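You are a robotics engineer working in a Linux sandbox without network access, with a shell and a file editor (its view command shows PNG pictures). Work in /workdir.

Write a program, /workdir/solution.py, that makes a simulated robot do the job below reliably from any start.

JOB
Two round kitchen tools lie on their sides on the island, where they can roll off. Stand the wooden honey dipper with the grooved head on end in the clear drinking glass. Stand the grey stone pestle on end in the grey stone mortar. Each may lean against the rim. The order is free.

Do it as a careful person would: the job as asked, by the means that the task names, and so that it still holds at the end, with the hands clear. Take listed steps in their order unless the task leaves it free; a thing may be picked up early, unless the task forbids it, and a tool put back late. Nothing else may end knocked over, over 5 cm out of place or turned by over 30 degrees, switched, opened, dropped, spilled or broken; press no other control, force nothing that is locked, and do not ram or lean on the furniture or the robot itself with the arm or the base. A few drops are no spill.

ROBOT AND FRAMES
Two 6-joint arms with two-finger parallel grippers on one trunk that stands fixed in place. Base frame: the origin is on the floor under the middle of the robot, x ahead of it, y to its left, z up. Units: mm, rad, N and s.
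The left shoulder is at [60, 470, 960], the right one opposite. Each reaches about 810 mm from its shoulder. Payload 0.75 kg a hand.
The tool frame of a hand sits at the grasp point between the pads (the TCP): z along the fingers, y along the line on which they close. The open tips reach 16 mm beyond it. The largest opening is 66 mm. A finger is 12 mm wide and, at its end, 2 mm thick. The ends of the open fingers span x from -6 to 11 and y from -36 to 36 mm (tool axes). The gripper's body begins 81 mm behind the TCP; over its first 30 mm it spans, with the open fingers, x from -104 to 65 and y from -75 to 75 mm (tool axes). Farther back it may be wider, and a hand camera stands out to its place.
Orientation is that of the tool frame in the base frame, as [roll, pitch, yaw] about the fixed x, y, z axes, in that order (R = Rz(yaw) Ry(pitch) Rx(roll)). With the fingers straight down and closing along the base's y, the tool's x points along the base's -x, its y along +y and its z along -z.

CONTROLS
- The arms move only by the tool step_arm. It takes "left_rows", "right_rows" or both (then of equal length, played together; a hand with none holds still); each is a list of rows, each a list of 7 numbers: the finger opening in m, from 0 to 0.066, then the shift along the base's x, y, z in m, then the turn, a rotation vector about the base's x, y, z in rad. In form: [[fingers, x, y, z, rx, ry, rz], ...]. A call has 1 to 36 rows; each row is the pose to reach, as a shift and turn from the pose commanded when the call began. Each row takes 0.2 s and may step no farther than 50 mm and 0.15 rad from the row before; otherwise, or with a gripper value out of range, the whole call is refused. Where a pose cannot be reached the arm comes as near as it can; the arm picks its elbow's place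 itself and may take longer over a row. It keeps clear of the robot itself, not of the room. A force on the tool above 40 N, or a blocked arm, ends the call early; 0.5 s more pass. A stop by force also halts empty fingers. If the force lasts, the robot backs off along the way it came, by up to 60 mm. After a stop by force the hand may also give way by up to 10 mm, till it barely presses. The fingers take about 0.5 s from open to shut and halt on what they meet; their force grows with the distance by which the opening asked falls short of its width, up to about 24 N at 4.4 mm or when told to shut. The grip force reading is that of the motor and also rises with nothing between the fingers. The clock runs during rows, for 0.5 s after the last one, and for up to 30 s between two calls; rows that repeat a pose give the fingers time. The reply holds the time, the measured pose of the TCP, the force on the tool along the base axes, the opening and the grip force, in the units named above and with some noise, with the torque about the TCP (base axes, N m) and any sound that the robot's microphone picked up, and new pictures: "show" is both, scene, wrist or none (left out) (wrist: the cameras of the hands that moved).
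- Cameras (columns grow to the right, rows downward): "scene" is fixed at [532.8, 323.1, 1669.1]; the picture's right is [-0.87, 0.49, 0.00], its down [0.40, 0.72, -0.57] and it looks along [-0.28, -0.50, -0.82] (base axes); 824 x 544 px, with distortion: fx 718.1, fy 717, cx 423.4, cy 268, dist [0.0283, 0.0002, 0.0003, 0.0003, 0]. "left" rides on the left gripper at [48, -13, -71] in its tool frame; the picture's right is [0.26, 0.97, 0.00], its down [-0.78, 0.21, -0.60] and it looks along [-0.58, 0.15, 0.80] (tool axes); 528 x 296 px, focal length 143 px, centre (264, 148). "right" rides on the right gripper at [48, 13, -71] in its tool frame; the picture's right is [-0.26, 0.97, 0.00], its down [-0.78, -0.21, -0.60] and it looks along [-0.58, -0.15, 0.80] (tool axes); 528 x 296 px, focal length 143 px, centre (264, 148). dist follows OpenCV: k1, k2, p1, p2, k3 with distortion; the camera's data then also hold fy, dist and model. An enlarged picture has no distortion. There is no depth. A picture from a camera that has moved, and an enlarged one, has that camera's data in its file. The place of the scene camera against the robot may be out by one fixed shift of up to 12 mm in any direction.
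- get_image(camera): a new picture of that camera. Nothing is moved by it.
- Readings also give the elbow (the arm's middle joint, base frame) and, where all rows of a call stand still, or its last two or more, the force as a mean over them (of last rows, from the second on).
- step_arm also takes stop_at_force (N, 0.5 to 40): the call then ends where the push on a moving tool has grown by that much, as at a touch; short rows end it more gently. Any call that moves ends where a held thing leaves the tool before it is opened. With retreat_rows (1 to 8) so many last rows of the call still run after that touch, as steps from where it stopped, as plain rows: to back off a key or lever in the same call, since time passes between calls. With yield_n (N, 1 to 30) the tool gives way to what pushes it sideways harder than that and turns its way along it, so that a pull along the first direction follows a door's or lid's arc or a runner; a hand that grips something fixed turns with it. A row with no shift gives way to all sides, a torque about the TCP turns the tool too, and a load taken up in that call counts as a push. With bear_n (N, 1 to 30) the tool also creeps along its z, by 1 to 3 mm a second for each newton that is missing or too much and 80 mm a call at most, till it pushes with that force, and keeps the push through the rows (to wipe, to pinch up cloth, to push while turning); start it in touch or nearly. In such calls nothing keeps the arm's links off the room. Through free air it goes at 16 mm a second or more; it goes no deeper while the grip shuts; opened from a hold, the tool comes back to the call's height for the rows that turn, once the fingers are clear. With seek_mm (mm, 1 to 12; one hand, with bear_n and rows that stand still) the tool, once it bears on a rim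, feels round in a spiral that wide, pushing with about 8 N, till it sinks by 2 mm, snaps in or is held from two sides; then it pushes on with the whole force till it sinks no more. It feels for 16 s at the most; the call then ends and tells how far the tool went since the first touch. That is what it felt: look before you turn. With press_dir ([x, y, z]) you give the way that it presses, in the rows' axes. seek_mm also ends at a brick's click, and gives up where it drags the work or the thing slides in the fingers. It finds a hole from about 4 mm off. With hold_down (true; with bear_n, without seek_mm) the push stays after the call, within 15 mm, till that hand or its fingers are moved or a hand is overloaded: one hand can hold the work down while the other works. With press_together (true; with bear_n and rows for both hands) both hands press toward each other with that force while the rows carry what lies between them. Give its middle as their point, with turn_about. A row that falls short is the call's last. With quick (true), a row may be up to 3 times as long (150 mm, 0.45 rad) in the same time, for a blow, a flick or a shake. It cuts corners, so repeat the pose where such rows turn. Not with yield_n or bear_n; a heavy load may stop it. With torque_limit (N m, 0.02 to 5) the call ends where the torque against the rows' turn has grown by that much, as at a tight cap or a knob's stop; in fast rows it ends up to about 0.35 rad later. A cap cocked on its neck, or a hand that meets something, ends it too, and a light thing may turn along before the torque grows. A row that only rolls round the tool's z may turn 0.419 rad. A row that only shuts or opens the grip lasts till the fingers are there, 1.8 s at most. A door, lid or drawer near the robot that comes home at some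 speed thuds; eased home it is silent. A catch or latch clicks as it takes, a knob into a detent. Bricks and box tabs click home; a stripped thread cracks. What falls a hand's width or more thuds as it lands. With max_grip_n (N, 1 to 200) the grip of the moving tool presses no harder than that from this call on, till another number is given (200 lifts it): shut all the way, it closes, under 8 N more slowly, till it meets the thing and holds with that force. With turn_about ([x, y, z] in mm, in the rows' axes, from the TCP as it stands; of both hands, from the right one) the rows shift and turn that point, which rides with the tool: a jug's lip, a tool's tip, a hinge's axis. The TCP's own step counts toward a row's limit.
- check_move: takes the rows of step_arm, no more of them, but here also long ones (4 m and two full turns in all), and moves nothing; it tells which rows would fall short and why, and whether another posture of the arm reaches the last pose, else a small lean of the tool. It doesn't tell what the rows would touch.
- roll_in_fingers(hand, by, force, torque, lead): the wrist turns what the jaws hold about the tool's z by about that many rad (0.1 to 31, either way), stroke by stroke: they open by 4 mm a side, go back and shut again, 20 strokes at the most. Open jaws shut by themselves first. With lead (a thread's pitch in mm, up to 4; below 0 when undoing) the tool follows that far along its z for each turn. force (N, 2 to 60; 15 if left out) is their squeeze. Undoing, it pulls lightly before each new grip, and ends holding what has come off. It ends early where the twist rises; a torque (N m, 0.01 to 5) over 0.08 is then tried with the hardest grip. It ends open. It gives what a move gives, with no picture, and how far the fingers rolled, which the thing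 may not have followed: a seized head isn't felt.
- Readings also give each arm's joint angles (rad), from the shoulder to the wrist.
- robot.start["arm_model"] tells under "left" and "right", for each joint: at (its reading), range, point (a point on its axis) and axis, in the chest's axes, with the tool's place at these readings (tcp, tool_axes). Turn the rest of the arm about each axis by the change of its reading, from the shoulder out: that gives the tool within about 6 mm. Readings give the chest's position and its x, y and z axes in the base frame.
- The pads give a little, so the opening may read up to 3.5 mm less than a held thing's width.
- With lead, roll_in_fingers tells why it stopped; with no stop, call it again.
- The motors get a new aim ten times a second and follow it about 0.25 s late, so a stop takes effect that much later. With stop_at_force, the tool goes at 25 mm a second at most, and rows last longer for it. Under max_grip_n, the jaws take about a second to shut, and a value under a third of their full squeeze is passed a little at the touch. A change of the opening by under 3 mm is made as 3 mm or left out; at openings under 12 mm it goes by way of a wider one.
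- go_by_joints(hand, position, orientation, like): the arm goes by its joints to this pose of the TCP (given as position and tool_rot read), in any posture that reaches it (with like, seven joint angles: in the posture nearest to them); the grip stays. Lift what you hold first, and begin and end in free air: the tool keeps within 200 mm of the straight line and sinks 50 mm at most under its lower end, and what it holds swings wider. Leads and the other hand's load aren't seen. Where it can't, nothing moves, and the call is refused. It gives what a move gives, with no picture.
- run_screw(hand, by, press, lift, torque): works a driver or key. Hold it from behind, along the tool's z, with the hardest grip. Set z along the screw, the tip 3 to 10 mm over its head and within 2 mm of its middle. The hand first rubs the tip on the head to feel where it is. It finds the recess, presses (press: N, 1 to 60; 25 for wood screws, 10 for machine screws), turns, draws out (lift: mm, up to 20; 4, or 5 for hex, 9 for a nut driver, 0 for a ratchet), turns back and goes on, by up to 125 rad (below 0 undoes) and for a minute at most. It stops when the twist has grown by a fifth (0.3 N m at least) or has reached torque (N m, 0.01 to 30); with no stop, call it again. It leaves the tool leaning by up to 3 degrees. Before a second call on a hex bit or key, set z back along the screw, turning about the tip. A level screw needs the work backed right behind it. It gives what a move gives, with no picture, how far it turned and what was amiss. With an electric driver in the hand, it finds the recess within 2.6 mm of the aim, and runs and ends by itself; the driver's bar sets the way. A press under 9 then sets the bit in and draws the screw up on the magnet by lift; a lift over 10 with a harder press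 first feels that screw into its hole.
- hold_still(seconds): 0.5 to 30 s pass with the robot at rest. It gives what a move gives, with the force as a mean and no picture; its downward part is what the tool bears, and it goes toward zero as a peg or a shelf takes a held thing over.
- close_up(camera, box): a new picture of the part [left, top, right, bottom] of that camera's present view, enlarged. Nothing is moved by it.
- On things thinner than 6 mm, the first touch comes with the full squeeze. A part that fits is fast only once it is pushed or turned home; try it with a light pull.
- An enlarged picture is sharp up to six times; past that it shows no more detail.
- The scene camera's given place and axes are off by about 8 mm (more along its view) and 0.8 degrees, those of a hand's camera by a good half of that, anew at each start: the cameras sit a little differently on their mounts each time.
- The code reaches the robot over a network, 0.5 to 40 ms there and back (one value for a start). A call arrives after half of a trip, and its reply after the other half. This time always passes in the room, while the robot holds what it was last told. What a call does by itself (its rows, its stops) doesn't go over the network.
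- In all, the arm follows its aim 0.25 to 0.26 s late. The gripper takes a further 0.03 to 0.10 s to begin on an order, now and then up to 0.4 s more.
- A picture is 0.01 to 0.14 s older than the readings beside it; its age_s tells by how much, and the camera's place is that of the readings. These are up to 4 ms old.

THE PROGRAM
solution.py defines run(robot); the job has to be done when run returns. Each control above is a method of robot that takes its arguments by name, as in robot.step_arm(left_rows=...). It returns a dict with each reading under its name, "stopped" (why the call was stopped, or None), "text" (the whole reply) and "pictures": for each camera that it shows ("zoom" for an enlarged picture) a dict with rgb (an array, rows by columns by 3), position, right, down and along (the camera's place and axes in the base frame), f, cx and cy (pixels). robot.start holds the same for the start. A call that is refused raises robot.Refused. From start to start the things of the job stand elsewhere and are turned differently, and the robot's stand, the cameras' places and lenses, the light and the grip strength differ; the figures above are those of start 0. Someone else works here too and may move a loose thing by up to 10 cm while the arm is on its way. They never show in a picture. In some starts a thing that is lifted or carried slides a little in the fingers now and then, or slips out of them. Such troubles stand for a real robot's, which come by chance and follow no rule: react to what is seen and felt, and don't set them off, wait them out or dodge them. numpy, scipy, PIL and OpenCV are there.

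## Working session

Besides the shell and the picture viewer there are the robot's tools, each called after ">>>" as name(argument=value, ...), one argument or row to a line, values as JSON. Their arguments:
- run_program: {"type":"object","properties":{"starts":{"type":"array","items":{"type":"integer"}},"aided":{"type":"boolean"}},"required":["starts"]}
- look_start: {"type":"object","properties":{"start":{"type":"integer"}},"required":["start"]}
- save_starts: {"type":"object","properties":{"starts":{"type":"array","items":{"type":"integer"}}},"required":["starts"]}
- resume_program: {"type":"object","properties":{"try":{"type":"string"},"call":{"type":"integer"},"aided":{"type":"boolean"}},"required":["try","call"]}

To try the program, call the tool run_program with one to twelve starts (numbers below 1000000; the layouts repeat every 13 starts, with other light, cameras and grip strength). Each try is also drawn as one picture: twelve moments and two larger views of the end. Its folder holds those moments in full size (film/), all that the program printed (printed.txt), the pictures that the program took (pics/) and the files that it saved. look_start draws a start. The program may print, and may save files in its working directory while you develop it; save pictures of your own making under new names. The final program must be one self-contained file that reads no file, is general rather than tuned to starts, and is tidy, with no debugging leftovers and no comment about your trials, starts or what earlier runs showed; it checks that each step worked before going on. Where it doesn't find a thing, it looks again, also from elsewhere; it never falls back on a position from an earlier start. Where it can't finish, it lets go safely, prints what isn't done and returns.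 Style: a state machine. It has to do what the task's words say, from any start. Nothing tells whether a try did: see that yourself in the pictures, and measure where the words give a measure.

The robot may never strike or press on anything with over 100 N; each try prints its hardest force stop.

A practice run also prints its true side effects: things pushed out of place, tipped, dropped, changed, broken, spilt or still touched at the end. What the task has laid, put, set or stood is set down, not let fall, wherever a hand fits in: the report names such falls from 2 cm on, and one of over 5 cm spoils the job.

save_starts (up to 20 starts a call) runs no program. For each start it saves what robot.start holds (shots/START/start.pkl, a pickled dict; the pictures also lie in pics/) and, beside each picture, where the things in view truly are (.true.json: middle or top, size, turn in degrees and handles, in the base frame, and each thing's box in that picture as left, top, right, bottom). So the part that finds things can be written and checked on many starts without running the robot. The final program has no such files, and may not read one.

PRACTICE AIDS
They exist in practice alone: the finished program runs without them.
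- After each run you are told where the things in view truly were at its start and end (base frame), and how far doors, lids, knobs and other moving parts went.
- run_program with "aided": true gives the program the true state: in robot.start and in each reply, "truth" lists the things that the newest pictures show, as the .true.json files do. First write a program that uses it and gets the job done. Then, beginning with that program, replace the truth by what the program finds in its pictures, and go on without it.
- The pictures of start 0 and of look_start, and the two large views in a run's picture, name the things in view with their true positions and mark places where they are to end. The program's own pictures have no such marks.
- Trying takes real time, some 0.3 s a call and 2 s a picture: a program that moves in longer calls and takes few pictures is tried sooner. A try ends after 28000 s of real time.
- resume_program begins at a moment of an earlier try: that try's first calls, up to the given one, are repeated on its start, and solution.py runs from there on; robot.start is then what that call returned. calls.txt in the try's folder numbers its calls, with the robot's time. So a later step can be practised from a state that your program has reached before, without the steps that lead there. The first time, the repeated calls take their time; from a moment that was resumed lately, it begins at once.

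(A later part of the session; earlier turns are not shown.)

```bash
cd /workdir && cat src/p0_head.py src/p2_plan.py
```

```text
"""Stand the honey dipper in the glass and the pestle in the mortar, each head down.

A state machine (Job) takes one tool at a time:
survey -> choose -> approach -> aim -> straddle -> grasp -> lift -> carry -> line_up -> lower
-> sound -> set_down -> release -> survey. A step that fails its check leads to recover.

Lengths are in mm and angles in rad; places are in the base frame unless said otherwise.
"""
from collections import Counter
from dataclasses import dataclass, replace
from functools import cached_property
from itertools import product

import cv2
import numpy as np
from scipy.spatial.transform import Rotation

TABLE = 900.0
UP = np.array([0.0, 0.0, 1.0])
PAD = np.array([3.0, 0.0, 0.0])
WIDEST = 66.0


@dataclass(frozen=True)
class Pot:
    """A round vessel; heights are over the island's top.

    play: how far from its middle the head of its tool can lie on the bottom."""
    name: str
    radius: float
    bore: float
    height: float
    floor: float
    play: float
    clear: bool


@dataclass(frozen=True)
class Rod:
    """A round tool; its profile lists (distance from the head's tip, radius).

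    grips: where to take it; gaps: how wide to open for that, each the easiest first.
    leans: how far from upright it may be brought into its pot, the best first; it rests at the last."""
    name: str
    pot: Pot
    length: float
    profile: tuple
    wooden: bool
    grips: tuple
    gaps: tuple
    leans: tuple

    def radius(self, s):
        return np.interp(s, *zip(*self.profile))

    @property
    def head(self):
        return max(self.profile, key=lambda ball: ball[1])

    def middle(self, line):
        return line.at(self.length / 2)

    def resting_depth(self, upright):
        """How far under the rim the head's middle is when the rod stands; upright is its axis' z."""
        s, radius = self.profile[0]
        return self.pot.height - self.pot.floor - radius - (self.head[0] - s) * upright

    def balls(self, line, count=7):
        """Rows of x, y, z, radius that fill the rod."""
        s = np.linspace(self.head[0] - 6, self.profile[-1][0], count)
        return np.column_stack([line.at(s), self.radius(s) + 2])


GLASS = Pot("glass", radius=39.5, bore=36.0, height=92.0, floor=11.0, play=22.0, clear=True)
MORTAR = Pot("mortar", radius=64.5, bore=51.0, height=90.0, floor=24.0, play=23.0, clear=False)
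DIPPER = Rod("honey dipper", GLASS, 140.0, wooden=True, leans=(0.31,),
             grips=(114.0, 122.0, 102.0), gaps=(32.0, 23.0, 18.0),
             profile=((6.5, 6.5), (13.4, 10.3), (20.5, 11.7), (28.2, 10.2), (37.0, 6.5),
                      (44.5, 3.3), (136.0, 4.2)))
PESTLE = Rod("pestle", MORTAR, 151.0, wooden=False, leans=(0.2, 0.32),
             grips=(100.0, 112.0, 86.0, 124.0), gaps=(66.0, 46.0, 39.0),
             profile=((17.5, 18.3), (24.0, 19.2), (78.0, 12.6), (139.0, 13.2)))
RODS = (PESTLE, DIPPER)


# ---------------------------------------------------------------- geometry

def unit(v):
    return v / np.linalg.norm(v, axis=-1, keepdims=True)


def dot(a, b):
    return np.sum(a * b, axis=-1, keepdims=True)


def vec(*parts):
    return np.stack(np.broadcast_arrays(*parts), axis=-1).astype(float)


def level(yaw):
    return vec(np.cos(yaw), np.sin(yaw), 0.0)


def flat(v):
    return v * [1.0, 1.0, 0.0]


def size(v):
    return np.linalg.norm(v, axis=-1)


def bearing(v):
    return np.arctan2(v[..., 1], v[..., 0])


def wrap(angle):
    return (angle + np.pi) % (2 * np.pi) - np.pi


def about(axis, angle):
    """Rotation matrices about the x (0), y (1) or z (2) axis."""
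    i, j = (axis + 1) % 3, (axis + 2) % 3
    m = np.zeros(np.shape(angle) + (3, 3))
    m[..., axis, axis] = 1.0
    m[..., i, i] = m[..., j, j] = np.cos(angle)
    m[..., j, i] = np.sin(angle)
    m[..., i, j] = -np.sin(angle)
    return m


def frame(first, second):
    """Axes as columns: along first, toward second, and across both."""
    second = unit(second - dot(second, first) * first)
    first = np.broadcast_to(first, second.shape)
    return np.stack([first, second, np.cross(first, second)], axis=-1)


def turned(rotvec):
    return Rotation.from_rotvec(rotvec).as_matrix()


def turn_between(start, end):
    return Rotation.from_matrix(end @ np.swapaxes(start, -1, -2)).as_rotvec()


def apply(rot, v):
    return np.einsum("...ij,...j->...i", rot, v)


@dataclass
class Line:
    """Where a rod is: the tip of its head, and the direction from there to the handle's end."""
    tip: np.ndarray
    axis: np.ndarray

    def at(self, s):
        return self.tip + np.asarray(s)[..., None] * self.axis

    def shifted(self, by):
        return Line(self.tip + by, self.axis)

    @property
    def lean(self):
        return np.arccos(self.axis[..., 2])

    @property
    def gripped_at(self):
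        """For a line in tool axes: the distance from the head's tip to the pads."""
        return (PAD - self.tip) @ self.axis


@dataclass
class Pose:
    """A tool frame, or an array of them: the origin (the TCP) and the axes as columns."""
    at: np.ndarray
    rot: np.ndarray

    def __getitem__(self, index):
        return Pose(self.at[index], self.rot[index])

    def to_base(self, points):
        origin = self.at if self.at.ndim == 1 else self.at[..., None, :]
        return points @ np.swapaxes(self.rot, -1, -2) + origin

    def carrying(self, line):
        return Line(self.at + apply(self.rot, line.tip), apply(self.rot, line.axis))

    def own(self, line):
        return Line((line.tip - self.at) @ self.rot, line.axis @ self.rot)

    def shifted(self, by):
        return Pose(self.at + by, self.rot)


def lying(rod, x, y, yaw, rise=0.0, pitch=0.0):
    """A rod resting on its head and its handle's end, middle at x, y, head toward yaw."""
    (s0, r0), (s1, r1) = rod.head, rod.profile[-1]
    slope = (r1 - r0) / (s1 - s0)
    axis = unit(vec(-np.cos(yaw), -np.sin(yaw), slope + pitch))
    middle = vec(x, y, TABLE + r0 + slope * (rod.length / 2 - s0) + rise)
    return Line(middle - axis * rod.length / 2, axis)


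# ---------------------------------------------------------------- reach and room

SHOULDER = {"left": vec(60, 470, 960), "right": vec(60, -470, 960)}
UPPER_ARM, FOREARM, HAND, ELBOW_OFFSET = 305.9, 300.0, 199.7, 0.1974
JOINT_LOW = np.array([-3.054, -1.815, 0.035, -3.054, 0.1, -3.054])
JOINT_HIGH = np.array([3.054, 1.221, 3.106, 3.054, 2.199, 3.054])
FLANGE = about(1, np.pi / 2)
FINGERS_DOWN = about(0, np.pi)
HOVER, LOW, OVER_RIM = 105.0, 35.0, 42.0
CLUTTER_TOP = TABLE + 105.0


def forward(hand, q):
    """The tool's pose and the elbow's place at joint angles q."""
    swivel = about(2, q[..., 0])
    elbow = SHOULDER[hand] + (swivel @ about(1, q[..., 1] + ELBOW_OFFSET))[..., 2] * UPPER_ARM
    forearm = swivel @ about(1, q[..., 1] + q[..., 2] - np.pi / 2)
    rot = forearm @ about(0, q[..., 3]) @ about(1, q[..., 4]) @ about(0, q[..., 5]) @ FLANGE
    return Pose(elbow + forearm[..., 0] * FOREARM + rot[..., 2] * HAND, rot), elbow


def inverse(hand, pose):
    """The joint angles for a pose, and its slack to the arm's limits (below 0: out of reach)."""
    wrist = pose.at - pose.rot[..., 2] * HAND - SHOULDER[hand]
    span, rise = size(wrist), np.arctan2(wrist[..., 2], size(flat(wrist)))
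    upper, lower = (np.arccos(np.clip((a * a + span * span - b * b) / (2 * a * span), -1, 1))
                    for a, b in ((UPPER_ARM, FOREARM), (FOREARM, UPPER_ARM)))
    forearm = about(2, bearing(wrist)) @ about(1, lower - rise)
    m = np.swapaxes(forearm, -1, -2) @ pose.rot @ FLANGE.T
    q = vec(bearing(wrist), np.pi / 2 - rise - upper - ELBOW_OFFSET, upper + lower + ELBOW_OFFSET,
            np.arctan2(m[..., 1, 0], -m[..., 2, 0]), np.arccos(np.clip(m[..., 0, 0], -1, 1)),
            np.arctan2(m[..., 0, 1], m[..., 0, 2]))
    to_limits = 2 * np.minimum(q - JOINT_LOW, JOINT_HIGH - q).min(axis=-1)
    return q, np.minimum(to_limits, (UPPER_ARM + FOREARM - span) / 100)


def slack(hand, *poses):
    return np.min([inverse(hand, pose)[1] for pose in poses], axis=0)


def strain(hand, *poses):
    """A cost that grows as the poses near the arm's limits, and is endless beyond them."""
    spare = slack(hand, *poses)
    return np.where(spare > 0.05, 250 * (0.45 - spare).clip(0) ** 2, np.inf)


def hand_balls(gap):
    """Rows of x, y, z, radius that fill the hand, in tool axes."""
    finger = [(-1, 1, 14, 2), (8, 1, 14, 2), (-3, 4, 0, 5), (9, 4, 0, 5), (-8, 7, -18, 7),
              (13, 7, -18, 7), (-12, 12, -38, 11), (16, 12, -38, 11), (-16, 15, -58, 14), (16, 15, -58, 14)]
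    fingers = [(x, side * (gap / 2 + y), z, r) for side in (-1, 1) for x, y, z, r in finger]
    rail = [(x, y, -96, 15) for x in (-16, 16) for y in np.linspace(-62, 62, 7)]
    cameras = [(57, -15, -81, 14), (57, 15, -81, 14), (38, 0, -88, 15)]
    cameras += [(x, y, z, 18) for x, z in ((-72, -122), (-101, -120), (-100, -137)) for y in (-8, 8)]
    return np.array(fingers + rail + cameras + [(0, 0, z, 38) for z in (-135, -170, -200)], float)


def screened(points, eye, hand, pose, gap):
    """Which points the hand at this pose, or its forearm, hides from the eye."""
    balls = hand_balls(gap)
    elbow = forward(hand, inverse(hand, pose)[0])[1][..., None, :]
    centres = pose.to_base(balls[:, :3])
    forearm = elbow + np.linspace(0, 0.85, 6)[:, None] * (centres[..., -1:, :] - elbow)
    centres = np.concatenate([centres, forearm], axis=-2) - eye
    radii = np.concatenate([balls[:, 3] + 3, np.full(6, 42.0)])
    along = unit(points - eye) @ np.swapaxes(centres, -1, -2)
    aside = (centres ** 2).sum(axis=-1)[..., None, :] - along ** 2
    return ((aside < radii ** 2) & (along < size(points - eye)[..., None] + 5)).any(axis=-1)


@dataclass
class Room:
    """The island: upright posts (x, y, top, radius), a map of gaps to clutter, its near edge's x."""
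    posts: np.ndarray
    clutter: np.ndarray
    edge: float

    def clearance(self, poses, balls, table_above=0.0):
        """The least gap of the balls to anything; those up to table_above in size may touch the top."""
        points, radii = poses.to_base(balls[:, :3]), balls[:, 3]
        x, y, z = np.moveaxis(points, -1, 0)
        i, j = (np.clip((v - grid[0]) / MAP_STEP, 0, len(grid) - 1).astype(int)
                for v, grid in ((x, MAP_X), (y, MAP_Y)))
        sides = [(self.clutter[i, j], CLUTTER_TOP)]
        sides += [(np.hypot(x - px, y - py) - radius, top) for px, py, top, radius in self.posts]
        gaps = np.where(radii > table_above, z - TABLE, np.inf)
        for aside, top in sides:
            gaps = np.minimum(gaps, np.where((aside > 0) & (z > top), np.hypot(aside, z - top),
                                             np.maximum(aside, z - top)))
        return (gaps - radii).min(axis=-1)


# ---------------------------------------------------------------- planning

@dataclass
class Stand:
    """How a held rod is stood up: the hand's pose while the rod hangs over the pot."""
    merit: float
    over: Pose
    lean: float


@dataclass(frozen=True)
class Grip:
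    """How a hand takes a lying rod.

    side: +1 with the head toward the tool's x, else -1. s: the distance from the head's tip.
    tilt: of the fingers toward the head; roll: about the rod; skew: about the vertical.
    draw: how far the hovering hand stays back toward its shoulder."""
    hand: str
    side: int
    s: float
    tilt: float
    gap: float = WIDEST
    roll: float = 0.0
    skew: float = 0.0
    draw: float = 0.0

    def pose(self, rod, line):
        """The hand's pose round the rod, with the fingertips on the island."""
        yaw = bearing(-line.axis) + self.skew + (0.0 if self.side > 0 else np.pi)
        rot = about(2, yaw) @ FINGERS_DOWN @ about(0, self.roll) @ about(1, self.side * self.tilt)
        tips = vec(np.array([-5, 5])[:, None], np.array([-1, 1]) * (rod.radius(self.s) + 1), 16)
        lowest = (rot[..., 2, :] @ tips.reshape(4, 3).T).min(axis=-1)
        depth = (line.at(self.s)[2] + lowest - TABLE) / rot[..., 2, 2]
        return Pose(line.at(self.s) - apply(rot, PAD + vec(0, 0, depth)), rot)

    def early(self, rod):
        """How much higher than shut the open fingers meet the island."""
        return abs(self.roll) * (self.gap / 2 - rod.radius(self.s))

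    def hover(self, pose):
        return pose.shifted(UP * HOVER + unit(flat(SHOULDER[self.hand] - pose.at))
                            * np.asarray(self.draw)[..., None])

    def rate(self, rod, line, room):
        """The merit of this grip, or minus infinity where it can't be made."""
        pose = self.pose(rod, line)
        low, hover = pose.shifted(UP * LOW), self.hover(pose)
        way = [pose, low, Pose((low.at + hover.at) / 2, pose.rot)]
        free = np.min([room.clearance(p, hand_balls(self.gap), 8.0) for p in way], axis=0)
        tips = pose.to_base(vec(0, np.array([-0.5, 0.5]) * self.gap, 16))
        dangling = ((tips[..., 0] < room.edge + 10) & (tips[..., 2] < tips[..., ::-1, 2] + 3)).any(axis=-1)
        merit = (np.minimum(free, 24) - strain(self.hand, pose, low, hover) - 0.03 * self.draw - 20 * dangling
                 - (25 if rod.wooden else 15) * np.abs(self.roll) - 30 * np.abs(self.skew)
                 - 0.15 * (WIDEST - self.gap))
        return np.where(free > 1, merit, -np.inf)


def held_line(pose, line):
    """A rod in tool axes, once the fingers have shut on it and squared it."""
    own = pose.own(line)
    return Line(own.tip * [1, 0, 1], unit(own.axis * [1, 0, 1]))


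def seated(rod, held, rot, rim):
    """The pose of a hand, turned by rot, whose rod has its head on the bottom and its handle on the rim.

    A rod that is held more upright than it rests is swung between the pads by the pot's wall. So it
    is let go lying against the rim: a fall onto the rim would kick its head across the bottom."""
    pot, axis, hinge = rod.pot, apply(rot, held.axis), rot[..., 1]
    if len(rod.leans) > 1:
        steepest = unit(UP - hinge[..., 2:] * hinge)
        aside = np.cross(hinge, steepest)
        swing = np.arccos(np.minimum(np.minimum(np.cos(rod.leans[-1]), axis[..., 2:]) / steepest[..., 2:], 1))
        axis = np.cos(swing) * steepest + np.copysign(np.sin(swing), dot(axis, aside)) * aside
    upright = axis[..., 2:]
    depth = rod.resting_depth(upright)
    handle = (depth * np.sqrt(1 - upright ** 2) + rod.radius(85)) / upright
    play = 0.7 * (pot.bore - rod.head[1])
    head = rim - UP * depth + unit(flat(axis) + [1e-6, 0, 0]) * np.clip(pot.bore - handle, -play, play)
    return Pose(head + axis * (held.gripped_at - rod.head[0]) - apply(rot, held.at(held.gripped_at)), rot)


def plan_stand(hand, rod, held, rim, room, eye, near=None):
    """The best way to stand the held rod in the pot with that rim, or None.

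    Where the hand is over the pot already, near is its pose."""
    veers = (0, -45, 45, 180) if len(rod.leans) > 1 else (0, -45, 45, -90, 90, 180)
    turn, veer, lean = np.array(list(product(np.radians(np.arange(-75, 76, 15)),
                                             np.radians(veers), rod.leans))).T
    heading = bearing(rim - SHOULDER[hand]) + turn
    axis = np.cos(lean)[:, None] * UP + np.sin(lean)[:, None] * level(heading + veer)
    rot = frame(axis, level(heading)) @ frame(held.axis, UP).T
    leant = seated(rod, held, rot, rim)
    down = Pose(rim - UP * rod.resting_depth(axis[:, 2:]) - apply(rot, held.at(rod.head[0])), rot)
    over = down.shifted(UP * (rod.pot.height - rod.pot.floor + OVER_RIM))
    balls = hand_balls(2 * rod.radius(110) + 16)
    free = np.min([room.clearance(pose, balls) for pose in (down, leant)], axis=0)
    shown = 1 - screened(over.to_base(held.at(np.linspace(5, 85, 6))), eye, hand, over, 20).mean(axis=-1)
    merit = (np.minimum(free, 24) - strain(hand, over, leant, leant.shifted(withdrawal(leant))) + 14 * shown
             - 2 * np.abs(turn) - 5 * np.abs(np.sin(veer)) - 1.5 * np.abs(veer) - 60 * (lean - rod.leans[0]))
    if near is not None:
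        merit -= 25 * size(turn_between(near.rot, rot))
    merit = np.where(free > 1, merit, -np.inf)
    k = merit.argmax()
    return Stand(merit[k], over[k], lean[k]) if np.isfinite(merit[k]) else None


def withdrawal(pose):
    """The shift that takes the open fingers off a standing rod."""
    return UP * 15 - pose.rot[..., 2] * 65


def plan_grip(rod, line, rim, room, eye, like=None):
    """The best grip on the lying rod from which it can be stood in its pot, or None.

    Awkward grips are tried only where no easy one is found. With like, the grip keeps that
    one's hand and side."""
    ways = list(product(SHOULDER, (1, -1))) if like is None else [(like.hand, like.side)]
    easy = rod.grips[:2], rod.gaps[:2], (-0.3, -0.15, 0.0, 0.17, 0.34, 0.5), 0.15, 0.12
    awkward = rod.grips, rod.gaps[1:], np.linspace(-0.75, 0.75, 11), 0.22, 0.28
    best, best_merit = None, -np.inf
    for places, gaps, tilts, roll_step, skew_step in (easy, awkward):
        roll, skew, draw = np.array(list(product(roll_step * np.array([0, -1, 1, -2, 2, -3, 3]),
                                                 (0, -skew_step, skew_step), (0, 35, 70)))).T
        for (hand, side), s, tilt in product(ways, places, tilts):
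            plain = Grip(hand, side, s, tilt)
            choices = [replace(plain, gap=gap, roll=roll, skew=skew, draw=draw) for gap in gaps]
            merits = np.array([choice.rate(rod, line, room) for choice in choices])
            if not np.isfinite(merits.max()):
                continue
            stand = plan_stand(hand, rod, held_line(plain.pose(rod, line), line), rim, room, eye)
            if stand is None:
                continue
            overhang = abs(s - rod.grips[0]) * (0.25 if rod.wooden else 1.2)
            merit = merits.max() + stand.merit + 6 * side - overhang - 4 * abs(tilt - 0.25)
            if merit > best_merit:
                g, k = np.unravel_index(merits.argmax(), merits.shape)
                best_merit, best = merit, replace(choices[g], roll=roll[k], skew=skew[k], draw=draw[k])
        if best is not None:
            break
    return best


def plan_lift(hand, rod, pose, held, room):
    """Where to lift a rod to: up, and away from the island's edge as far as the room allows."""
    inward, draw = np.array(list(product((0, 20, 40, 60), (0, 35, 70)))).T
    aside = vec(inward, 0, 0) + unit(flat(SHOULDER[hand] - pose.at)) * draw[:, None]
    rots = np.broadcast_to(pose.rot, (len(aside), 3, 3))
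    middle, top = (Pose(pose.at + (aside + UP * HOVER) * share, rots) for share in (0.5, 1.0))
    free = np.minimum(room.clearance(middle, hand_balls(30)),
                      room.clearance(Pose(pose.at + aside, rots), rod.balls(held), np.inf))
    inside = rod.middle(top.carrying(held))[:, 0] - room.edge
    return top[np.argmax(np.minimum(free, 35) + 200 * np.minimum(slack(hand, top), 0.15)
                         + 0.3 * np.minimum(inside, 120) - 0.05 * size(aside))]


def plan_lookout(place, room):
    """The hand, and its pose, from which to look at a place on the island; None if out of reach."""
    spin, lean, back = np.array(list(product(np.radians(np.arange(0, 360, 45)),
                                             (0.0, 0.2, 0.4, 0.6, 0.8), (130, 170, 210)))).T
    best, best_merit = None, -np.inf
    for hand, shoulder in SHOULDER.items():
        rot = about(2, bearing(place - shoulder)) @ about(1, -lean) @ about(2, spin) @ FINGERS_DOWN
        poses = Pose(place - apply(rot, vec(15, 0, back)), rot)
        free = room.clearance(poses, hand_balls(WIDEST))
        merit = np.where(free > 25, -strain(hand, poses) - 20 * lean - 0.1 * abs(back - 170), -np.inf)
        if merit.max() > best_merit:
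            best, best_merit = (hand, poses[merit.argmax()]), merit.max()
    return best


def plan_swing(hand, start, end, room, load=None):
    """A long way between two poses, arched over what stands about; a load stays over the island."""
    t = np.linspace(0, 1, 401)[:, None]
    arch = np.sqrt(np.sin(np.pi * t).clip(0))
    q = (1 - t) * inverse(hand, start)[0] + t * inverse(hand, end)[0]
    ways = [(900 * lift, forward(hand, q - arch * [0, lift, 0, 0, 0, 0])[0])
            for lift in (0.0, 0.06, 0.12, 0.2, 0.3, 0.45)]
    balls, rots = hand_balls(WIDEST), ways[0][1].rot
    if load is not None:
        balls, centre = np.vstack([hand_balls(30), load]), load[:, :3].mean(axis=0)
        straight = (1 - t) * start.to_base(centre) + t * end.to_base(centre) - apply(rots, centre)
        ways += [(2 * lift + inward, Pose(straight + arch * [inward, 0, lift], rots))
                 for lift, inward in product((0, 30, 60, 100), (0, 30))]

    def cost(way):
        effort, poses = way[0], way[1][::10]
        joints, spare = inverse(hand, poses)
        effort += np.sum((40 - room.clearance(poses, balls)).clip(0) ** 2 + (30 - 100 * spare).clip(0) ** 2)
        if load is not None:
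            drooped = Pose(poses.at, np.broadcast_to(np.eye(3), poses.rot.shape))
            head = np.array([[0, 0, -size(load[0, :3]), load[0, 3]]])
            effort += np.sum((20 - room.clearance(drooped, head, np.inf)).clip(0) ** 2)
            inside = (poses.at + apply(poses.rot, centre))[:, 0] - room.edge
            effort += 0.05 * np.sum((110 - inside).clip(0) ** 2)
        cramped = spare.min() < min(spare[0], spare[-1], 0.05) - 0.01
        jumps = abs(np.diff(joints, axis=0)).max() > 0.5
        return effort + 1e6 * (cramped or jumps)

    return min(ways, key=cost)[1]
```

```bash
cd /workdir && cat src/p1_vision.py
```

```text
# ---------------------------------------------------------------- vision

MAP_STEP = 2.0
MAP_X = np.arange(170.0, 800.0, MAP_STEP)
MAP_Y = np.arange(-640.0, 600.0, MAP_STEP)
ISLAND_FROM = 240.0
# Shares of an outline that a picture has to bear out.
SEEN, PARTLY_SEEN, LIKELY, SURE, WHOLE = 0.55, 0.62, 0.7, 0.8, 0.86


def blur(image, sigma):
    return cv2.GaussianBlur(image, (0, 0), max(sigma, 0.3))


def ramp(value, low, high):
    return np.clip((value - low) / (high - low), 0.0, 1.0)


def disc(diameter):
    return cv2.getStructuringElement(cv2.MORPH_ELLIPSE, (int(diameter) | 1,) * 2)


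def lookup(image, pixels, outside=np.nan):
    pixels = np.clip(pixels, -9, 9999).astype(np.float32)
    return cv2.remap(image, pixels, None, cv2.INTER_LINEAR, borderValue=(outside,) * 4)


class View:
    """One picture with its camera, which truly sits `shift` away from its given place."""

    def __init__(self, picture, shift=0.0):
        self.rgb = np.asarray(picture["rgb"], np.float32)
        self.eye = np.asarray(picture["position"], float) + shift
        self.axes = np.array([picture[k] for k in ("right", "down", "along")], float)
        self.focal = np.array([picture["f"], picture.get("fy", picture["f"])], float)
        self.centre = np.array([picture["cx"], picture["cy"]], float) - 0.5
        self.bulge = picture.get("dist", [0.0])[0]
        self.extent = np.array(self.rgb.shape[1::-1])

    def project(self, points):
        local = (points - self.eye) @ self.axes.T
        slopes = local[..., :2] / np.maximum(local[..., 2:], 1.0)
        if self.bulge:
            slopes = slopes * (1 + self.bulge * dot(slopes, slopes))
        return slopes * self.focal + self.centre

    def shows(self, points):
        pixels = self.project(points)
        return ((pixels > 1) & (pixels < self.extent - 2)).all(axis=-1)

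    def scale(self, point):
        """Pixels per mm at a point."""
        return self.focal[0] / max((point - self.eye) @ self.axes[2], 40.0)

    def sample(self, image, points, outside=np.nan):
        return lookup(image, self.project(points), outside)

    def from_above(self, image, height):
        """The image laid on the map grid, at a height over the island."""
        return self.sample(image, vec(MAP_X[:, None], MAP_Y, TABLE + height), outside=0.0)

    @cached_property
    def balanced(self):
        """Colours relative to the white of the island's top."""
        pixels = self.rgb[::3, ::3].reshape(-1, 3)
        pale = pixels.min(axis=1)
        return self.rgb / np.maximum(np.median(pixels[pale >= np.percentile(pale, 82)], axis=0), 1)

    @cached_property
    def light(self):
        return self.balanced.mean(axis=2)

    @cached_property
    def colourful(self):
        smooth = blur(self.balanced, 0.8)
        return np.ptp(smooth, axis=2) / (smooth.max(axis=2) + smooth.min(axis=2) + 0.25)

    @cached_property
    def wood(self):
        r, g, b = cv2.split(blur(self.balanced, 0.5))
        hue = (g - b) / np.maximum(r - b, 0.01)
        return (np.sqrt(ramp((r - b) / (r + b + 0.25), 0.02, 0.36))
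                * ramp(hue, 0.15, 0.35) * ramp(hue, 1.3, 1.0))

    def speckle(self, scale):
        """Grey texture as fine as the pestle's, running in all directions."""
        fine = max(0.55, 0.25 * scale)
        image = blur(np.log(self.light + 0.12), fine)
        image = image - blur(image, 3 * fine)
        gx, gy = np.gradient(image)
        xx, xy, yy = (blur(m, max(1.2, 0.7 * scale)) for m in (gx * gx, gx * gy, gy * gy))
        least = (xx + yy) / 2 - np.sqrt(((xx - yy) / 2) ** 2 + xy ** 2)
        energy = np.sqrt(np.maximum(least, 0)) * fine
        grain = np.percentile(energy[self.light > 0.6], 25)
        full = max(np.percentile(energy, 97), 6 * grain, 0.006)
        rough = cv2.erode(blur(ramp(energy, 1.5 * grain, 0.7 * full), fine), disc(max(3, 2.2 * scale)))
        return rough * ramp(self.colourful, 0.22, 0.12)

    def dark_lines(self, scale):
        """Lines as thin as the glass's rim, darker than both their sides."""
        around = cv2.morphologyEx(blur(self.light, 0.5), cv2.MORPH_CLOSE, disc(max(5, 6 * scale)))
        return np.sqrt(ramp((around - blur(self.light, 0.5)) / (around + 0.1), 0.03, 0.5))


def optimise(quality, spread, bands, pull=0.004, crowd=160, rounds=22):
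    """Differential evolution around zero, from wide to narrow bands.

    quality(offsets, band) gives rows of outline contrasts (NaN where unseen). Returns the best
    offsets and the share of their outline that the picture bears out."""
    rng = np.random.default_rng(0)
    spread = np.asarray(spread, float)

    def merit(z, band):
        contrast = quality(z * spread, band)
        seen = np.isfinite(contrast).sum(axis=1) + 0.15 * contrast.shape[1]
        return np.nansum(np.tanh(2 * contrast), axis=1) / seen - pull * (z * z).sum(axis=1)

    z = rng.normal(size=(12 * crowd, len(spread)))
    z[0] = 0.0
    z = z[np.argsort(-merit(z, bands[0]))[:crowd]]
    for band in bands:
        z[crowd // 2:] += rng.normal(size=z[crowd // 2:].shape) * 0.08
        merits = merit(z, band)
        for _ in range(rounds):
            leaders = z[np.argsort(-merits)[rng.integers(crowd // 6, size=crowd)]]
            trial = z + 0.5 * (leaders - z) + 0.7 * (rng.permutation(z) - rng.permutation(z))
            gained = merit(trial, band)
            better = gained > merits
            z[better], merits[better] = trial[better], gained[better]
        order = np.argsort(-merits)
        z = z[order]
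    best = z[:1] * spread
    contrast = quality(best, bands[-2])[0]
    return best[0], np.mean(contrast > 0.15) / (max(np.isfinite(contrast).mean(), 0.3) + 0.05)


class Contrast:
    """Reads how much more of a feature lies just inside an outline than just outside."""

    def __init__(self, view, feature, near):
        self.view, self.feature, self.scale, self.blurred = view, feature, view.scale(near), {}

    def read(self, points, band):
        if band not in self.blurred:
            self.blurred[band] = blur(self.feature, 0.5 * band * self.scale)
        return self.view.sample(self.blurred[band], points)

    def across(self, points, normals, band, room=np.inf):
        step = max(band, 0.8 / self.scale)
        return (self.read(points - normals * np.minimum(step, room), band)
                - self.read(points + normals * step, band))

    def against_ground(self, points, normals, band):
        """The same, but unseen where something alike lies behind the outline."""
        return np.where(self.read(points + normals * 7, 2.0) > 0.7, np.nan, self.across(points, normals, band))

    def ridge(self, points, normals, band):
        """The same for a thin line against both its sides."""
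        sides = (self.read(points + normals * side * (2 * band + 3), band) for side in (-1, 1))
        return (self.read(points, band) - sum(sides) / 2) * max(1.0, band / 1.5)


def rod_outline(rod, line, eye):
    """Points of the rods' silhouettes, their outward normals, the radius at each, and which of
    them lie in line with the head."""
    (first, _), (widest, radius), (last, _) = rod.profile[0], rod.head, rod.profile[-1]
    knots, shaft = np.linspace(first, widest + 10, 12), np.linspace(widest + 10, last, 21)
    round_head = np.pi + np.linspace(-1, 1, 22) * (1.9 if rod.wooden else 1.6)
    angle = np.concatenate([round_head, np.repeat([np.pi / 2, -np.pi / 2], 21), np.linspace(-1.25, 1.25, 10)])
    slant = size(np.cross(line.axis, unit(line.at(widest) - eye)))[:, None]
    outermost = np.argmax((slant * np.cos(round_head))[..., None] * knots + rod.radius(knots), axis=-1)
    s = np.hstack([knots[outermost], np.tile([*shaft, *shaft, *[last] * 10], (len(slant), 1))])
    centres = line.tip[:, None] + s[..., None] * line.axis[:, None]
    sight = unit(centres - eye)
    side = unit(np.cross(line.axis[:, None], sight))
    normals = np.cos(angle)[:, None] * np.cross(sight, side) + np.sin(angle)[:, None] * side
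    radii = rod.radius(s)
    merged = (np.arange(len(angle)) >= 22) & (np.hypot((s - widest) * slant, radii) < radius)
    return centres + radii[..., None] * normals, normals, radii[..., None], merged


def fit_rod(view, rod, place, spread, hidden=None, widest=6.0):
    """Fits place(*offsets), a Line, to the rod's outline; hidden(points) masks what is covered."""
    near = place(*np.zeros(len(spread))).at(rod.length * 0.6)
    feature = view.wood if rod.wooden else view.speckle(view.scale(near))
    contrast = Contrast(view, feature, near)

    def quality(offsets, band):
        points, normals, radii, merged = rod_outline(rod, place(*offsets.T), view.eye)
        return np.where(merged if hidden is None else merged | hidden(points), np.nan,
                        contrast.across(points, normals, band, radii))

    bands = (widest, 2.0, 0.8) if rod.wooden else (widest, 3.0, 1.5)
    offsets, support = optimise(quality, spread, bands)
    return place(*offsets), support


def fit_lying(view, rod, line, spread, hidden=None):
    """Refines a lying rod; spread is for its place, yaw, height and pitch."""
    (x, y, _), yaw = rod.middle(line), bearing(-line.axis)
    fitted, support = fit_rod(view, rod, lambda dx, dy, dyaw, rise, pitch:
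                              lying(rod, x + dx, y + dy, yaw + dyaw, rise, pitch),
                              (spread[0], *spread), hidden)
    return lying(rod, *rod.middle(fitted)[:2], bearing(-fitted.axis)), support


def fit_pot(view, pot, place, spread, hidden=None):
    """Refines the middle of a pot's rim.

    The glass's rim is a dark line; the mortar's shows against the island on its far side and
    against its own dark bowl all round."""
    middle = vec(place[0], place[1], TABLE + pot.height)
    scale, around = view.scale(middle), level(np.linspace(-np.pi, np.pi, 72, endpoint=False))
    if pot.clear:
        edges = [(Contrast(view, view.dark_lines(scale), middle).ridge, pot.radius - 1.2, around)]
    else:
        unmottled = cv2.morphologyEx(blur(view.light, 0.5 * scale), cv2.MORPH_OPEN, disc(9 * scale))
        far = level(bearing(middle - view.eye) + np.linspace(-1.85, 1.85, 72))
        edges = [(Contrast(view, ramp(unmottled, 0.9, 0.3), middle).against_ground, pot.radius, far),
                 (Contrast(view, ramp(view.light, 0.9, 0.1), middle).across, pot.bore, around[::2])]

    def quality(offsets, band):
        parts = []
        for measure, radius, normals in edges:
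            points = (middle + flat(offsets))[:, None] + (radius + offsets[:, 2, None, None]) * normals
            values = measure(points, normals, band)
            parts.append(values if hidden is None else np.where(hidden(points), np.nan, values))
        return np.hstack(parts)

    offsets, support = optimise(quality, (spread, spread, 1.0), (5.0, 2.0, 1.0), crowd=90)
    return middle + flat(offsets), support


def finger_outline(gap):
    """The corners of the finger on the tool's +y side, as a hand camera sees them."""
    return np.array([(27.4, 42.7, -78.3), (8.0, 3.2, 15.0), (8.0, 0.0, 15.0), (-0.9, 0.0, 15.0),
                     (-24.6, 6.3, -51.0)]) + [0, gap / 2, 0]


def fit_mount(view, pose, gap):
    """How far a hand camera sits off its given place (tool axes), by its fingers' edges."""
    points, normals = [], []
    for side in (-1, 1):
        corners = finger_outline(gap) * [1, side, 1]
        for i, steps in ((0, np.linspace(0.45, 0.98, 12)), (2, np.linspace(0.1, 0.9, 4)),
                         (3, np.linspace(0.02, 0.8, 14))):
            edge = corners[i] + steps[:, None] * (corners[i + 1] - corners[i])
            du, dv = unit(np.diff(view.project(pose.to_base(edge[[0, -1]])), axis=0)[0])
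            points += list(edge)
            normals += [(-side * dv, side * du)] * len(steps)
    points, normals, images = np.array(points), np.array(normals), {}

    def quality(offsets, band):
        if band not in images:
            images[band] = blur(np.log(view.light + 0.1), 0.5 + 0.4 * band)
        pixels = view.project(pose.to_base(points - offsets[:, None]))
        outer, inner = (lookup(images[band], pixels + normals * band * way) for way in (1, -1))
        return 0.7 * np.maximum(outer - inner, 0.3 * (inner - outer))

    shift, support = optimise(quality, (4.0, 4.0, 4.0), (5.0, 2.5, 1.2), crowd=60, rounds=14)
    return shift if support > SEEN else np.zeros(3)


def behind_fingers(view, pose, gap, sides=(-1, 1)):
    """A test for the points that these fingers cover in their own camera's picture."""
    mask = np.zeros(view.rgb.shape[:2], np.float32)
    for side in sides:
        rest = [(-50, gap / 2 + 10, -100), (-50, 200, -100), (15, 200, -60), (27, gap / 2 + 25, -38)]
        corners = np.vstack([finger_outline(gap)[1:], rest]) * [1, side, 1]
        cv2.fillPoly(mask, [view.project(pose.to_base(corners)).round().astype(np.int32)], 1.0)
    return lambda points: view.sample(blur(mask, 1.0), points) > 0.2


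def behind_wall(eye, rim, pot):
    """A test for the points that a stone pot's wall covers."""
    def hidden(points):
        share = (rim[2] - points[..., 2:]) / (eye[2] - points[..., 2:])
        radii = [size(flat(points + (eye - points) * share * k - rim)) for k in (0.0, 0.5, 1.0)]
        return (share[..., 0] > 0) & (np.min(radii, 0) < pot.radius + 3) & (np.max(radii, 0) > pot.bore)
    return hidden


def fit_held(view, rod, pose, gap, held):
    """Refines a gripped rod, in tool axes, from the hand's own picture.

    That it has slid along itself is believed only where its whole outline shows."""
    s, up = held.gripped_at, UP @ pose.rot
    droop = 0.0 if rod.wooden else wrap(np.arctan2(up[0], up[2]) - np.arctan2(held.axis[0], held.axis[2]))

    def place(slide, sink, pivot, aside, twist):
        axis = apply(about(2, twist) @ about(1, pivot + droop / 2), held.axis)
        gripped = np.minimum(s + slide, rod.length - 6)[..., None]
        return Line(held.at(s) + vec(0, aside, sink) - axis * gripped, axis)

    def hidden(points):
        return covered(points) & ((points - pose.at) @ pose.rot[:, 0] < 12)

    covered = behind_fingers(view, pose, gap, [np.sign((view.eye - pose.at) @ pose.rot[:, 1])])
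    sink, pivot = (2.0, 0.02) if rod.wooden else (4.0, 0.15 + abs(droop) / 3)
    for slide in (16.0, 1.0):
        line, support = fit_rod(view, rod, lambda *offsets: pose.carrying(place(*offsets)),
                                (slide, sink, pivot, 1.0, 0.02), hidden, 3.0)
        if support > WHOLE:
            break
    return pose.own(line), support


def fit_hanging(view, rod, pose, held, hidden):
    """Refines a gripped rod, in tool axes, from afar; it may have swung between the pads."""
    s = held.gripped_at

    def place(dx, dy, pivot, sway):
        axis = apply(pose.rot, unit(apply(about(1, pivot), held.axis) + vec(0, sway, 0)))
        return Line(pose.to_base(held.at(s)) + vec(dx, dy, 0) - axis * s, axis)

    line, support = fit_rod(view, rod, place, (8.0, 8.0, 0.12 if rod.wooden else 0.5, 0.04), hidden)
    return pose.own(line), support


def fit_standing(view, rod, rim):
    """Fits a rod that stands head down in its pot; unless it is upright, its handle lies on the rim."""
    pot, depth = rod.pot, rod.resting_depth(0.9)

    def place(dx, dy, dz, lean_x, lean_y):
        offset, toward = vec(dx, dy, 0), vec(lean_x + 1e-6, lean_y, 0)
        offset = offset * np.minimum(1, pot.play / (size(offset)[..., None] + 0.1))
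        along = dot(offset, unit(toward))
        to_rim = np.sqrt((pot.bore + 1.5) ** 2 - dot(offset, offset) + along ** 2) - along
        lean = np.arccos(rod.radius(85) / np.hypot(to_rim, depth)) - np.arctan2(depth, to_rim)
        lean = lean * np.minimum(1, size(toward)[..., None] / 0.1)
        axis = np.cos(lean) * UP + np.sin(lean) * unit(toward)
        return Line(rim + offset + vec(0, 0, dz - depth) - axis * rod.head[0], axis)

    return fit_rod(view, rod, place, (14.0, 14.0, 1.0, 1.0, 1.0),
                   None if pot.clear else behind_wall(view.eye, rim, pot))


def island_edge(view):
    """The x at which the island's white top begins."""
    light = view.sample(view.light, vec(MAP_X[:120, None], MAP_Y, TABLE))
    steps = np.nan_to_num(light[4:] - light[:-4]).sum(axis=1)
    return MAP_X[steps.argmax() + 2]


def clutter_gaps(view, known):
    """A map of distances to tall things, apart from the known ones (rows of x, y, top, radius)."""
    odd = np.maximum(ramp(view.colourful, 0.07, 0.12), ramp(view.light, 0.3, 0.2))
    odd = cv2.morphologyEx(odd, cv2.MORPH_CLOSE, disc(17))
    tall = np.min([view.sample(odd, vec(MAP_X[:, None], MAP_Y, TABLE + height), outside=2.0)
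                   for height in (25.0, 50.0, 75.0)], axis=0)
    tall = (tall > 0.5) & (MAP_X[:, None] > np.where(tall > 1.5, 660, 480))
    for x, y, _, radius in known:
        tall &= np.hypot(MAP_X[:, None] - x, MAP_Y - y) > radius + 35
    tall = cv2.morphologyEx(tall.astype(np.uint8), cv2.MORPH_OPEN, disc(7))
    return cv2.distanceTransform(1 - tall, cv2.DIST_L2, 5).clip(0, 500) * MAP_STEP - 28


def peaks(score, count):
    """The map places of the highest separate peaks, with their cells."""
    score = np.where(MAP_X[:, None] > ISLAND_FROM, score, -1.0).astype(np.float32)
    found = []
    for _ in range(count):
        i, j = np.unravel_index(score.argmax(), score.shape)
        found.append((MAP_X[i], MAP_Y[j], (i, j)))
        cv2.circle(score, (int(j), int(i)), int(60 / MAP_STEP), -1.0, -1)
    return found


def match(image, mask):
    return cv2.filter2D(image, -1, (mask / mask.sum()).astype(np.float32))


def template_grid():
    steps = np.arange(-100, 101, MAP_STEP)
    return np.meshgrid(steps, steps, indexing="ij")


def stone_map(view, height):
    light = view.from_above(view.light, height)
    white = blur(cv2.dilate(blur(light, 2.0), np.ones((61, 61))), 15.0)
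    shade = light / (white + 0.05)
    return (ramp(shade, 0.9, 0.55) * ramp(view.from_above(view.colourful, height), 0.2, 0.1),
            ramp(shade, 0.55, 0.8) * ramp(light, 0.4, 0.6))


def guess_rods(view, rod, count=3):
    """Likely places of a lying rod anywhere in the picture, best first."""
    height = rod.head[1] * 0.8
    stone, marble = stone_map(view, height)
    feature = view.from_above(view.wood, height) if rod.wooden else stone
    gx, gy = template_grid()
    yaws = np.linspace(-np.pi, np.pi, 48, endpoint=False)
    scores = []
    for yaw in yaws:
        s = rod.length / 2 - gx * np.cos(yaw) - gy * np.sin(yaw)
        core = np.clip(s, rod.profile[0][0], rod.profile[-1][0])
        side = gy * np.cos(yaw) - gx * np.sin(yaw)
        gap = np.hypot(s - core, side) - rod.radius(core)
        border = (gap > 4) & (gap < 16)
        halves = np.minimum(match(feature, (gap < 0) & (s < 50)), match(feature, (gap < 0) & (s > 50)))
        flanks = np.maximum(match(feature, border & (side > 0)), match(feature, border & (side < 0)))
        scores.append(halves - 0.35 * flanks - 0.5 * match(feature, border) + 0.3 * match(marble, border))
    best = np.argmax(scores, axis=0)
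    return [lying(rod, x, y, yaws[best[cell]]) for x, y, cell in peaks(np.max(scores, axis=0), count)]


def guess_pots(view, pot, count=3):
    """Likely places of a pot anywhere in the picture, best first."""
    stone, marble = stone_map(view, pot.height)
    gap = np.hypot(*template_grid()) - pot.radius
    if pot.clear:
        lines = view.from_above(view.dark_lines(view.scale(vec(450, 0, TABLE))), pot.height)
        score = (match(lines, abs(gap + 1) < 1.6) - 0.7 * match(lines, abs(abs(gap) - 9) < 4)
                 + 0.3 * match(marble, gap < -5))
    else:
        light = view.from_above(view.light, pot.height)
        rough = ramp(blur(abs(light - blur(light, 2.0)), 2.0) / (blur(light, 2.0) + 0.1), 0.01, 0.06)
        score = match(stone * rough, gap < 0) - 0.6 * match(stone * rough, abs(gap - 12) < 8)
    return [vec(x, y, TABLE + pot.height) for x, y, _ in peaks(score, count)]
```

```bash
cd /workdir && cat src/p3_robot.py
```

```text
# ---------------------------------------------------------------- the robot

DEAD_BAND = np.array([0.005, 0.034, 0.008, 0.0, 0.0, 0.0])


class Setback(Exception):
    """A step did not work; the message says how."""


class Arm:
    """One arm with its fingers and its camera."""

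    def __init__(self, robot, hand):
        self.robot, self.hand, self.readings = robot, hand, robot.start
        self.gap, self.sides = self.opening, np.zeros(6)
        self.mount = fit_mount(View(robot.start["pictures"][hand]), self.pose, self.gap)
        self.parked = Pose(vec(280, 450 * np.sign(SHOULDER[hand][1]), 1170), about(2, np.pi) @ FINGERS_DOWN)

    @property
    def pose(self):
        return Pose(np.array(self.readings[self.hand + "_position"], float),
                    Rotation.from_euler("xyz", self.readings[self.hand + "_tool_rot"]).as_matrix())

    @property
    def opening(self):
        return float(self.readings[self.hand + "_opening"])

    def look(self, shift=0.0):
        """A new picture; shift is how far the hand is known to be from where it is read."""
        picture = self.robot.get_image(camera=self.hand)["pictures"][self.hand]
        return View(picture, self.pose.rot @ self.mount + shift)

    def past_friction(self, poses):
        """The poses to ask for: a joint that turns back has to be taken across its dead band."""
        last = inverse(self.hand, self.pose)[0]
        begun, extra, asked = self.sides.copy(), np.zeros(6), []
        for pose in poses:
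            q = inverse(self.hand, pose)[0]
            moved = abs(q - last) > 0.003
            self.sides, last = np.where(moved, np.sign(q - last), self.sides), np.where(moved, q, last)
            extra += np.clip((self.sides - begun) * DEAD_BAND / 2 - extra, -0.02, 0.02)
            plain, past = forward(self.hand, q)[0], forward(self.hand, q + extra)[0]
            asked.append(Pose(pose.at + past.at - plain.at, past.rot @ plain.rot.T @ pose.rot))
        return asked

    def follow(self, poses):
        self.play(self.past_friction(poses + poses[-1:]))

    def play(self, poses):
        """Asks for the poses, a row each."""
        origin, rows = self.pose, []
        for k, pose in enumerate(poses):
            turn = turn_between(origin.rot, pose.rot)
            rows.append([float(v) for v in (self.gap / 1000, *(pose.at - origin.at) / 1000, *turn)])
            if len(rows) == 36 or size(turn) > 2.8 or k == len(poses) - 1:
                self.readings = self.robot.step_arm(**{self.hand + "_rows": rows})
                if self.readings["stopped"]:
                    self.sides = np.zeros(6)
                    raise Setback(self.readings["stopped"])
                origin, rows = pose, []

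    def move(self, goal, step=15.0):
        """Goes along a straight line."""
        start = self.pose
        shift, turn = goal.at - start.at, turn_between(start.rot, goal.rot)
        count = int(max(size(shift) / step, size(turn) / 0.08)) + 1
        self.follow([Pose(start.at + shift * t, turned(turn * t) @ start.rot)
                     for t in np.arange(1, count + 1) / count])

    def descend(self, goal, step):
        """Goes along a straight line that has to be free."""
        self.move(goal, step)
        if self.pose.at[2] > goal.at[2] + 17:
            raise Setback("something holds the hand up")

    def bring(self, point, target, step=15.0):
        """Shifts a point (tool axes) across and down to a target, making up for the soft joints."""
        for _ in range(3):
            short = np.minimum(target - self.pose.to_base(point), [np.inf, np.inf, 0.0])
            if size(short * [1, 1, 0.5]) < 3:
                break
            self.descend(self.pose.shifted(short), step)

    def swing(self, goal, room, load=None):
        """Goes a longer way; load is the balls of what it carries, in tool axes."""
        way = plan_swing(self.hand, self.pose, goal, room, load)
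        turns = size(turn_between(way.rot[:-1], way.rot[1:]))
        progress = np.cumsum(np.maximum(size(np.diff(way.at, axis=0)) / 32, turns / 0.115))
        count = int(progress[-1] * (1.55 if load is None else 1.9)) + 3
        t = np.arange(1, count + 1) / count
        eased = (t - np.sin(2 * np.pi * t) / (4 * np.pi)) * progress[-1]
        self.follow([way[k + 1] for k in np.searchsorted(progress, eased - 1e-9)])

    def fingers(self, gap, rows=1):
        self.gap = float(np.clip(gap, 0, WIDEST))
        self.play([self.pose] * (rows + 1))

    def sink(self, lowest):
        """Sinks in short steps to a height, or till the hand stays put. Returns its lag at the end."""
        lags, patience = [0.0], 3
        while patience and sum(lags) < 32 and self.pose.at[2] > lowest + 1.5:
            before = self.pose
            step = min(5.0, before.at[2] - lowest)
            self.move(before.shifted(-UP * step), step=3.0)
            lags.append(step - (before.at[2] - self.pose.at[2]))
            patience = 1 if lags[-1] < 0.72 * step else patience - 1
        return sum(lags[-2:])

    def touch_down(self, lowest):
        """Sinks till the hand rests on something, and takes the push off again."""
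        lag = self.sink(lowest)
        if lag > 3:
            self.play([self.pose.shifted(UP * lag)])

    def ease_up(self, by):
        """Raises a resting hand a little, feeling its way across the joints' dead band."""
        rest = self.pose
        for step in [7.0] + [2.5] * 9:
            self.play([self.pose.shifted(UP * step)])
            if self.pose.at[2] > rest.at[2] + by:
                break
        self.sides = np.sign(inverse(self.hand, rest.shifted(UP * 5))[0] - inverse(self.hand, rest)[0])

    def rise(self, height):
        """Goes up to a height, drawing back toward the shoulder as far as the reach needs."""
        pose = self.pose
        if pose.at[2] < height - 10:
            back = unit(flat(SHOULDER[self.hand] - pose.at))
            goals = [pose.shifted(UP * (height - pose.at[2]) + back * draw) for draw in (0, 30, 60, 90)]
            self.move(max(goals, key=lambda goal: min(slack(self.hand, goal), 0.05)))

    def park(self, room):
        if size(self.parked.at - self.pose.at) > 40:
            self.rise(TABLE + 125)
            self.gap = WIDEST
            self.swing(self.parked, room)


class Scene:
    """The fixed camera; bias is how far it has been found to sit off its given place."""

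    def __init__(self, robot):
        self.robot, self.bias = robot, np.zeros(3)

    @property
    def fixed(self):
        return View(self.robot.start["pictures"]["scene"], self.bias)

    def look(self):
        return View(self.robot.get_image(camera="scene")["pictures"]["scene"], self.bias)

    def zoom(self, point, radius=110.0):
        view = self.fixed
        half = radius * view.scale(point)
        middle = np.clip(view.project(point), half, view.extent - half)
        box = [int(v) for v in (*(middle - half), *(middle + half))]
        return View(self.robot.close_up(camera="scene", box=box)["pictures"]["zoom"], self.bias)
```

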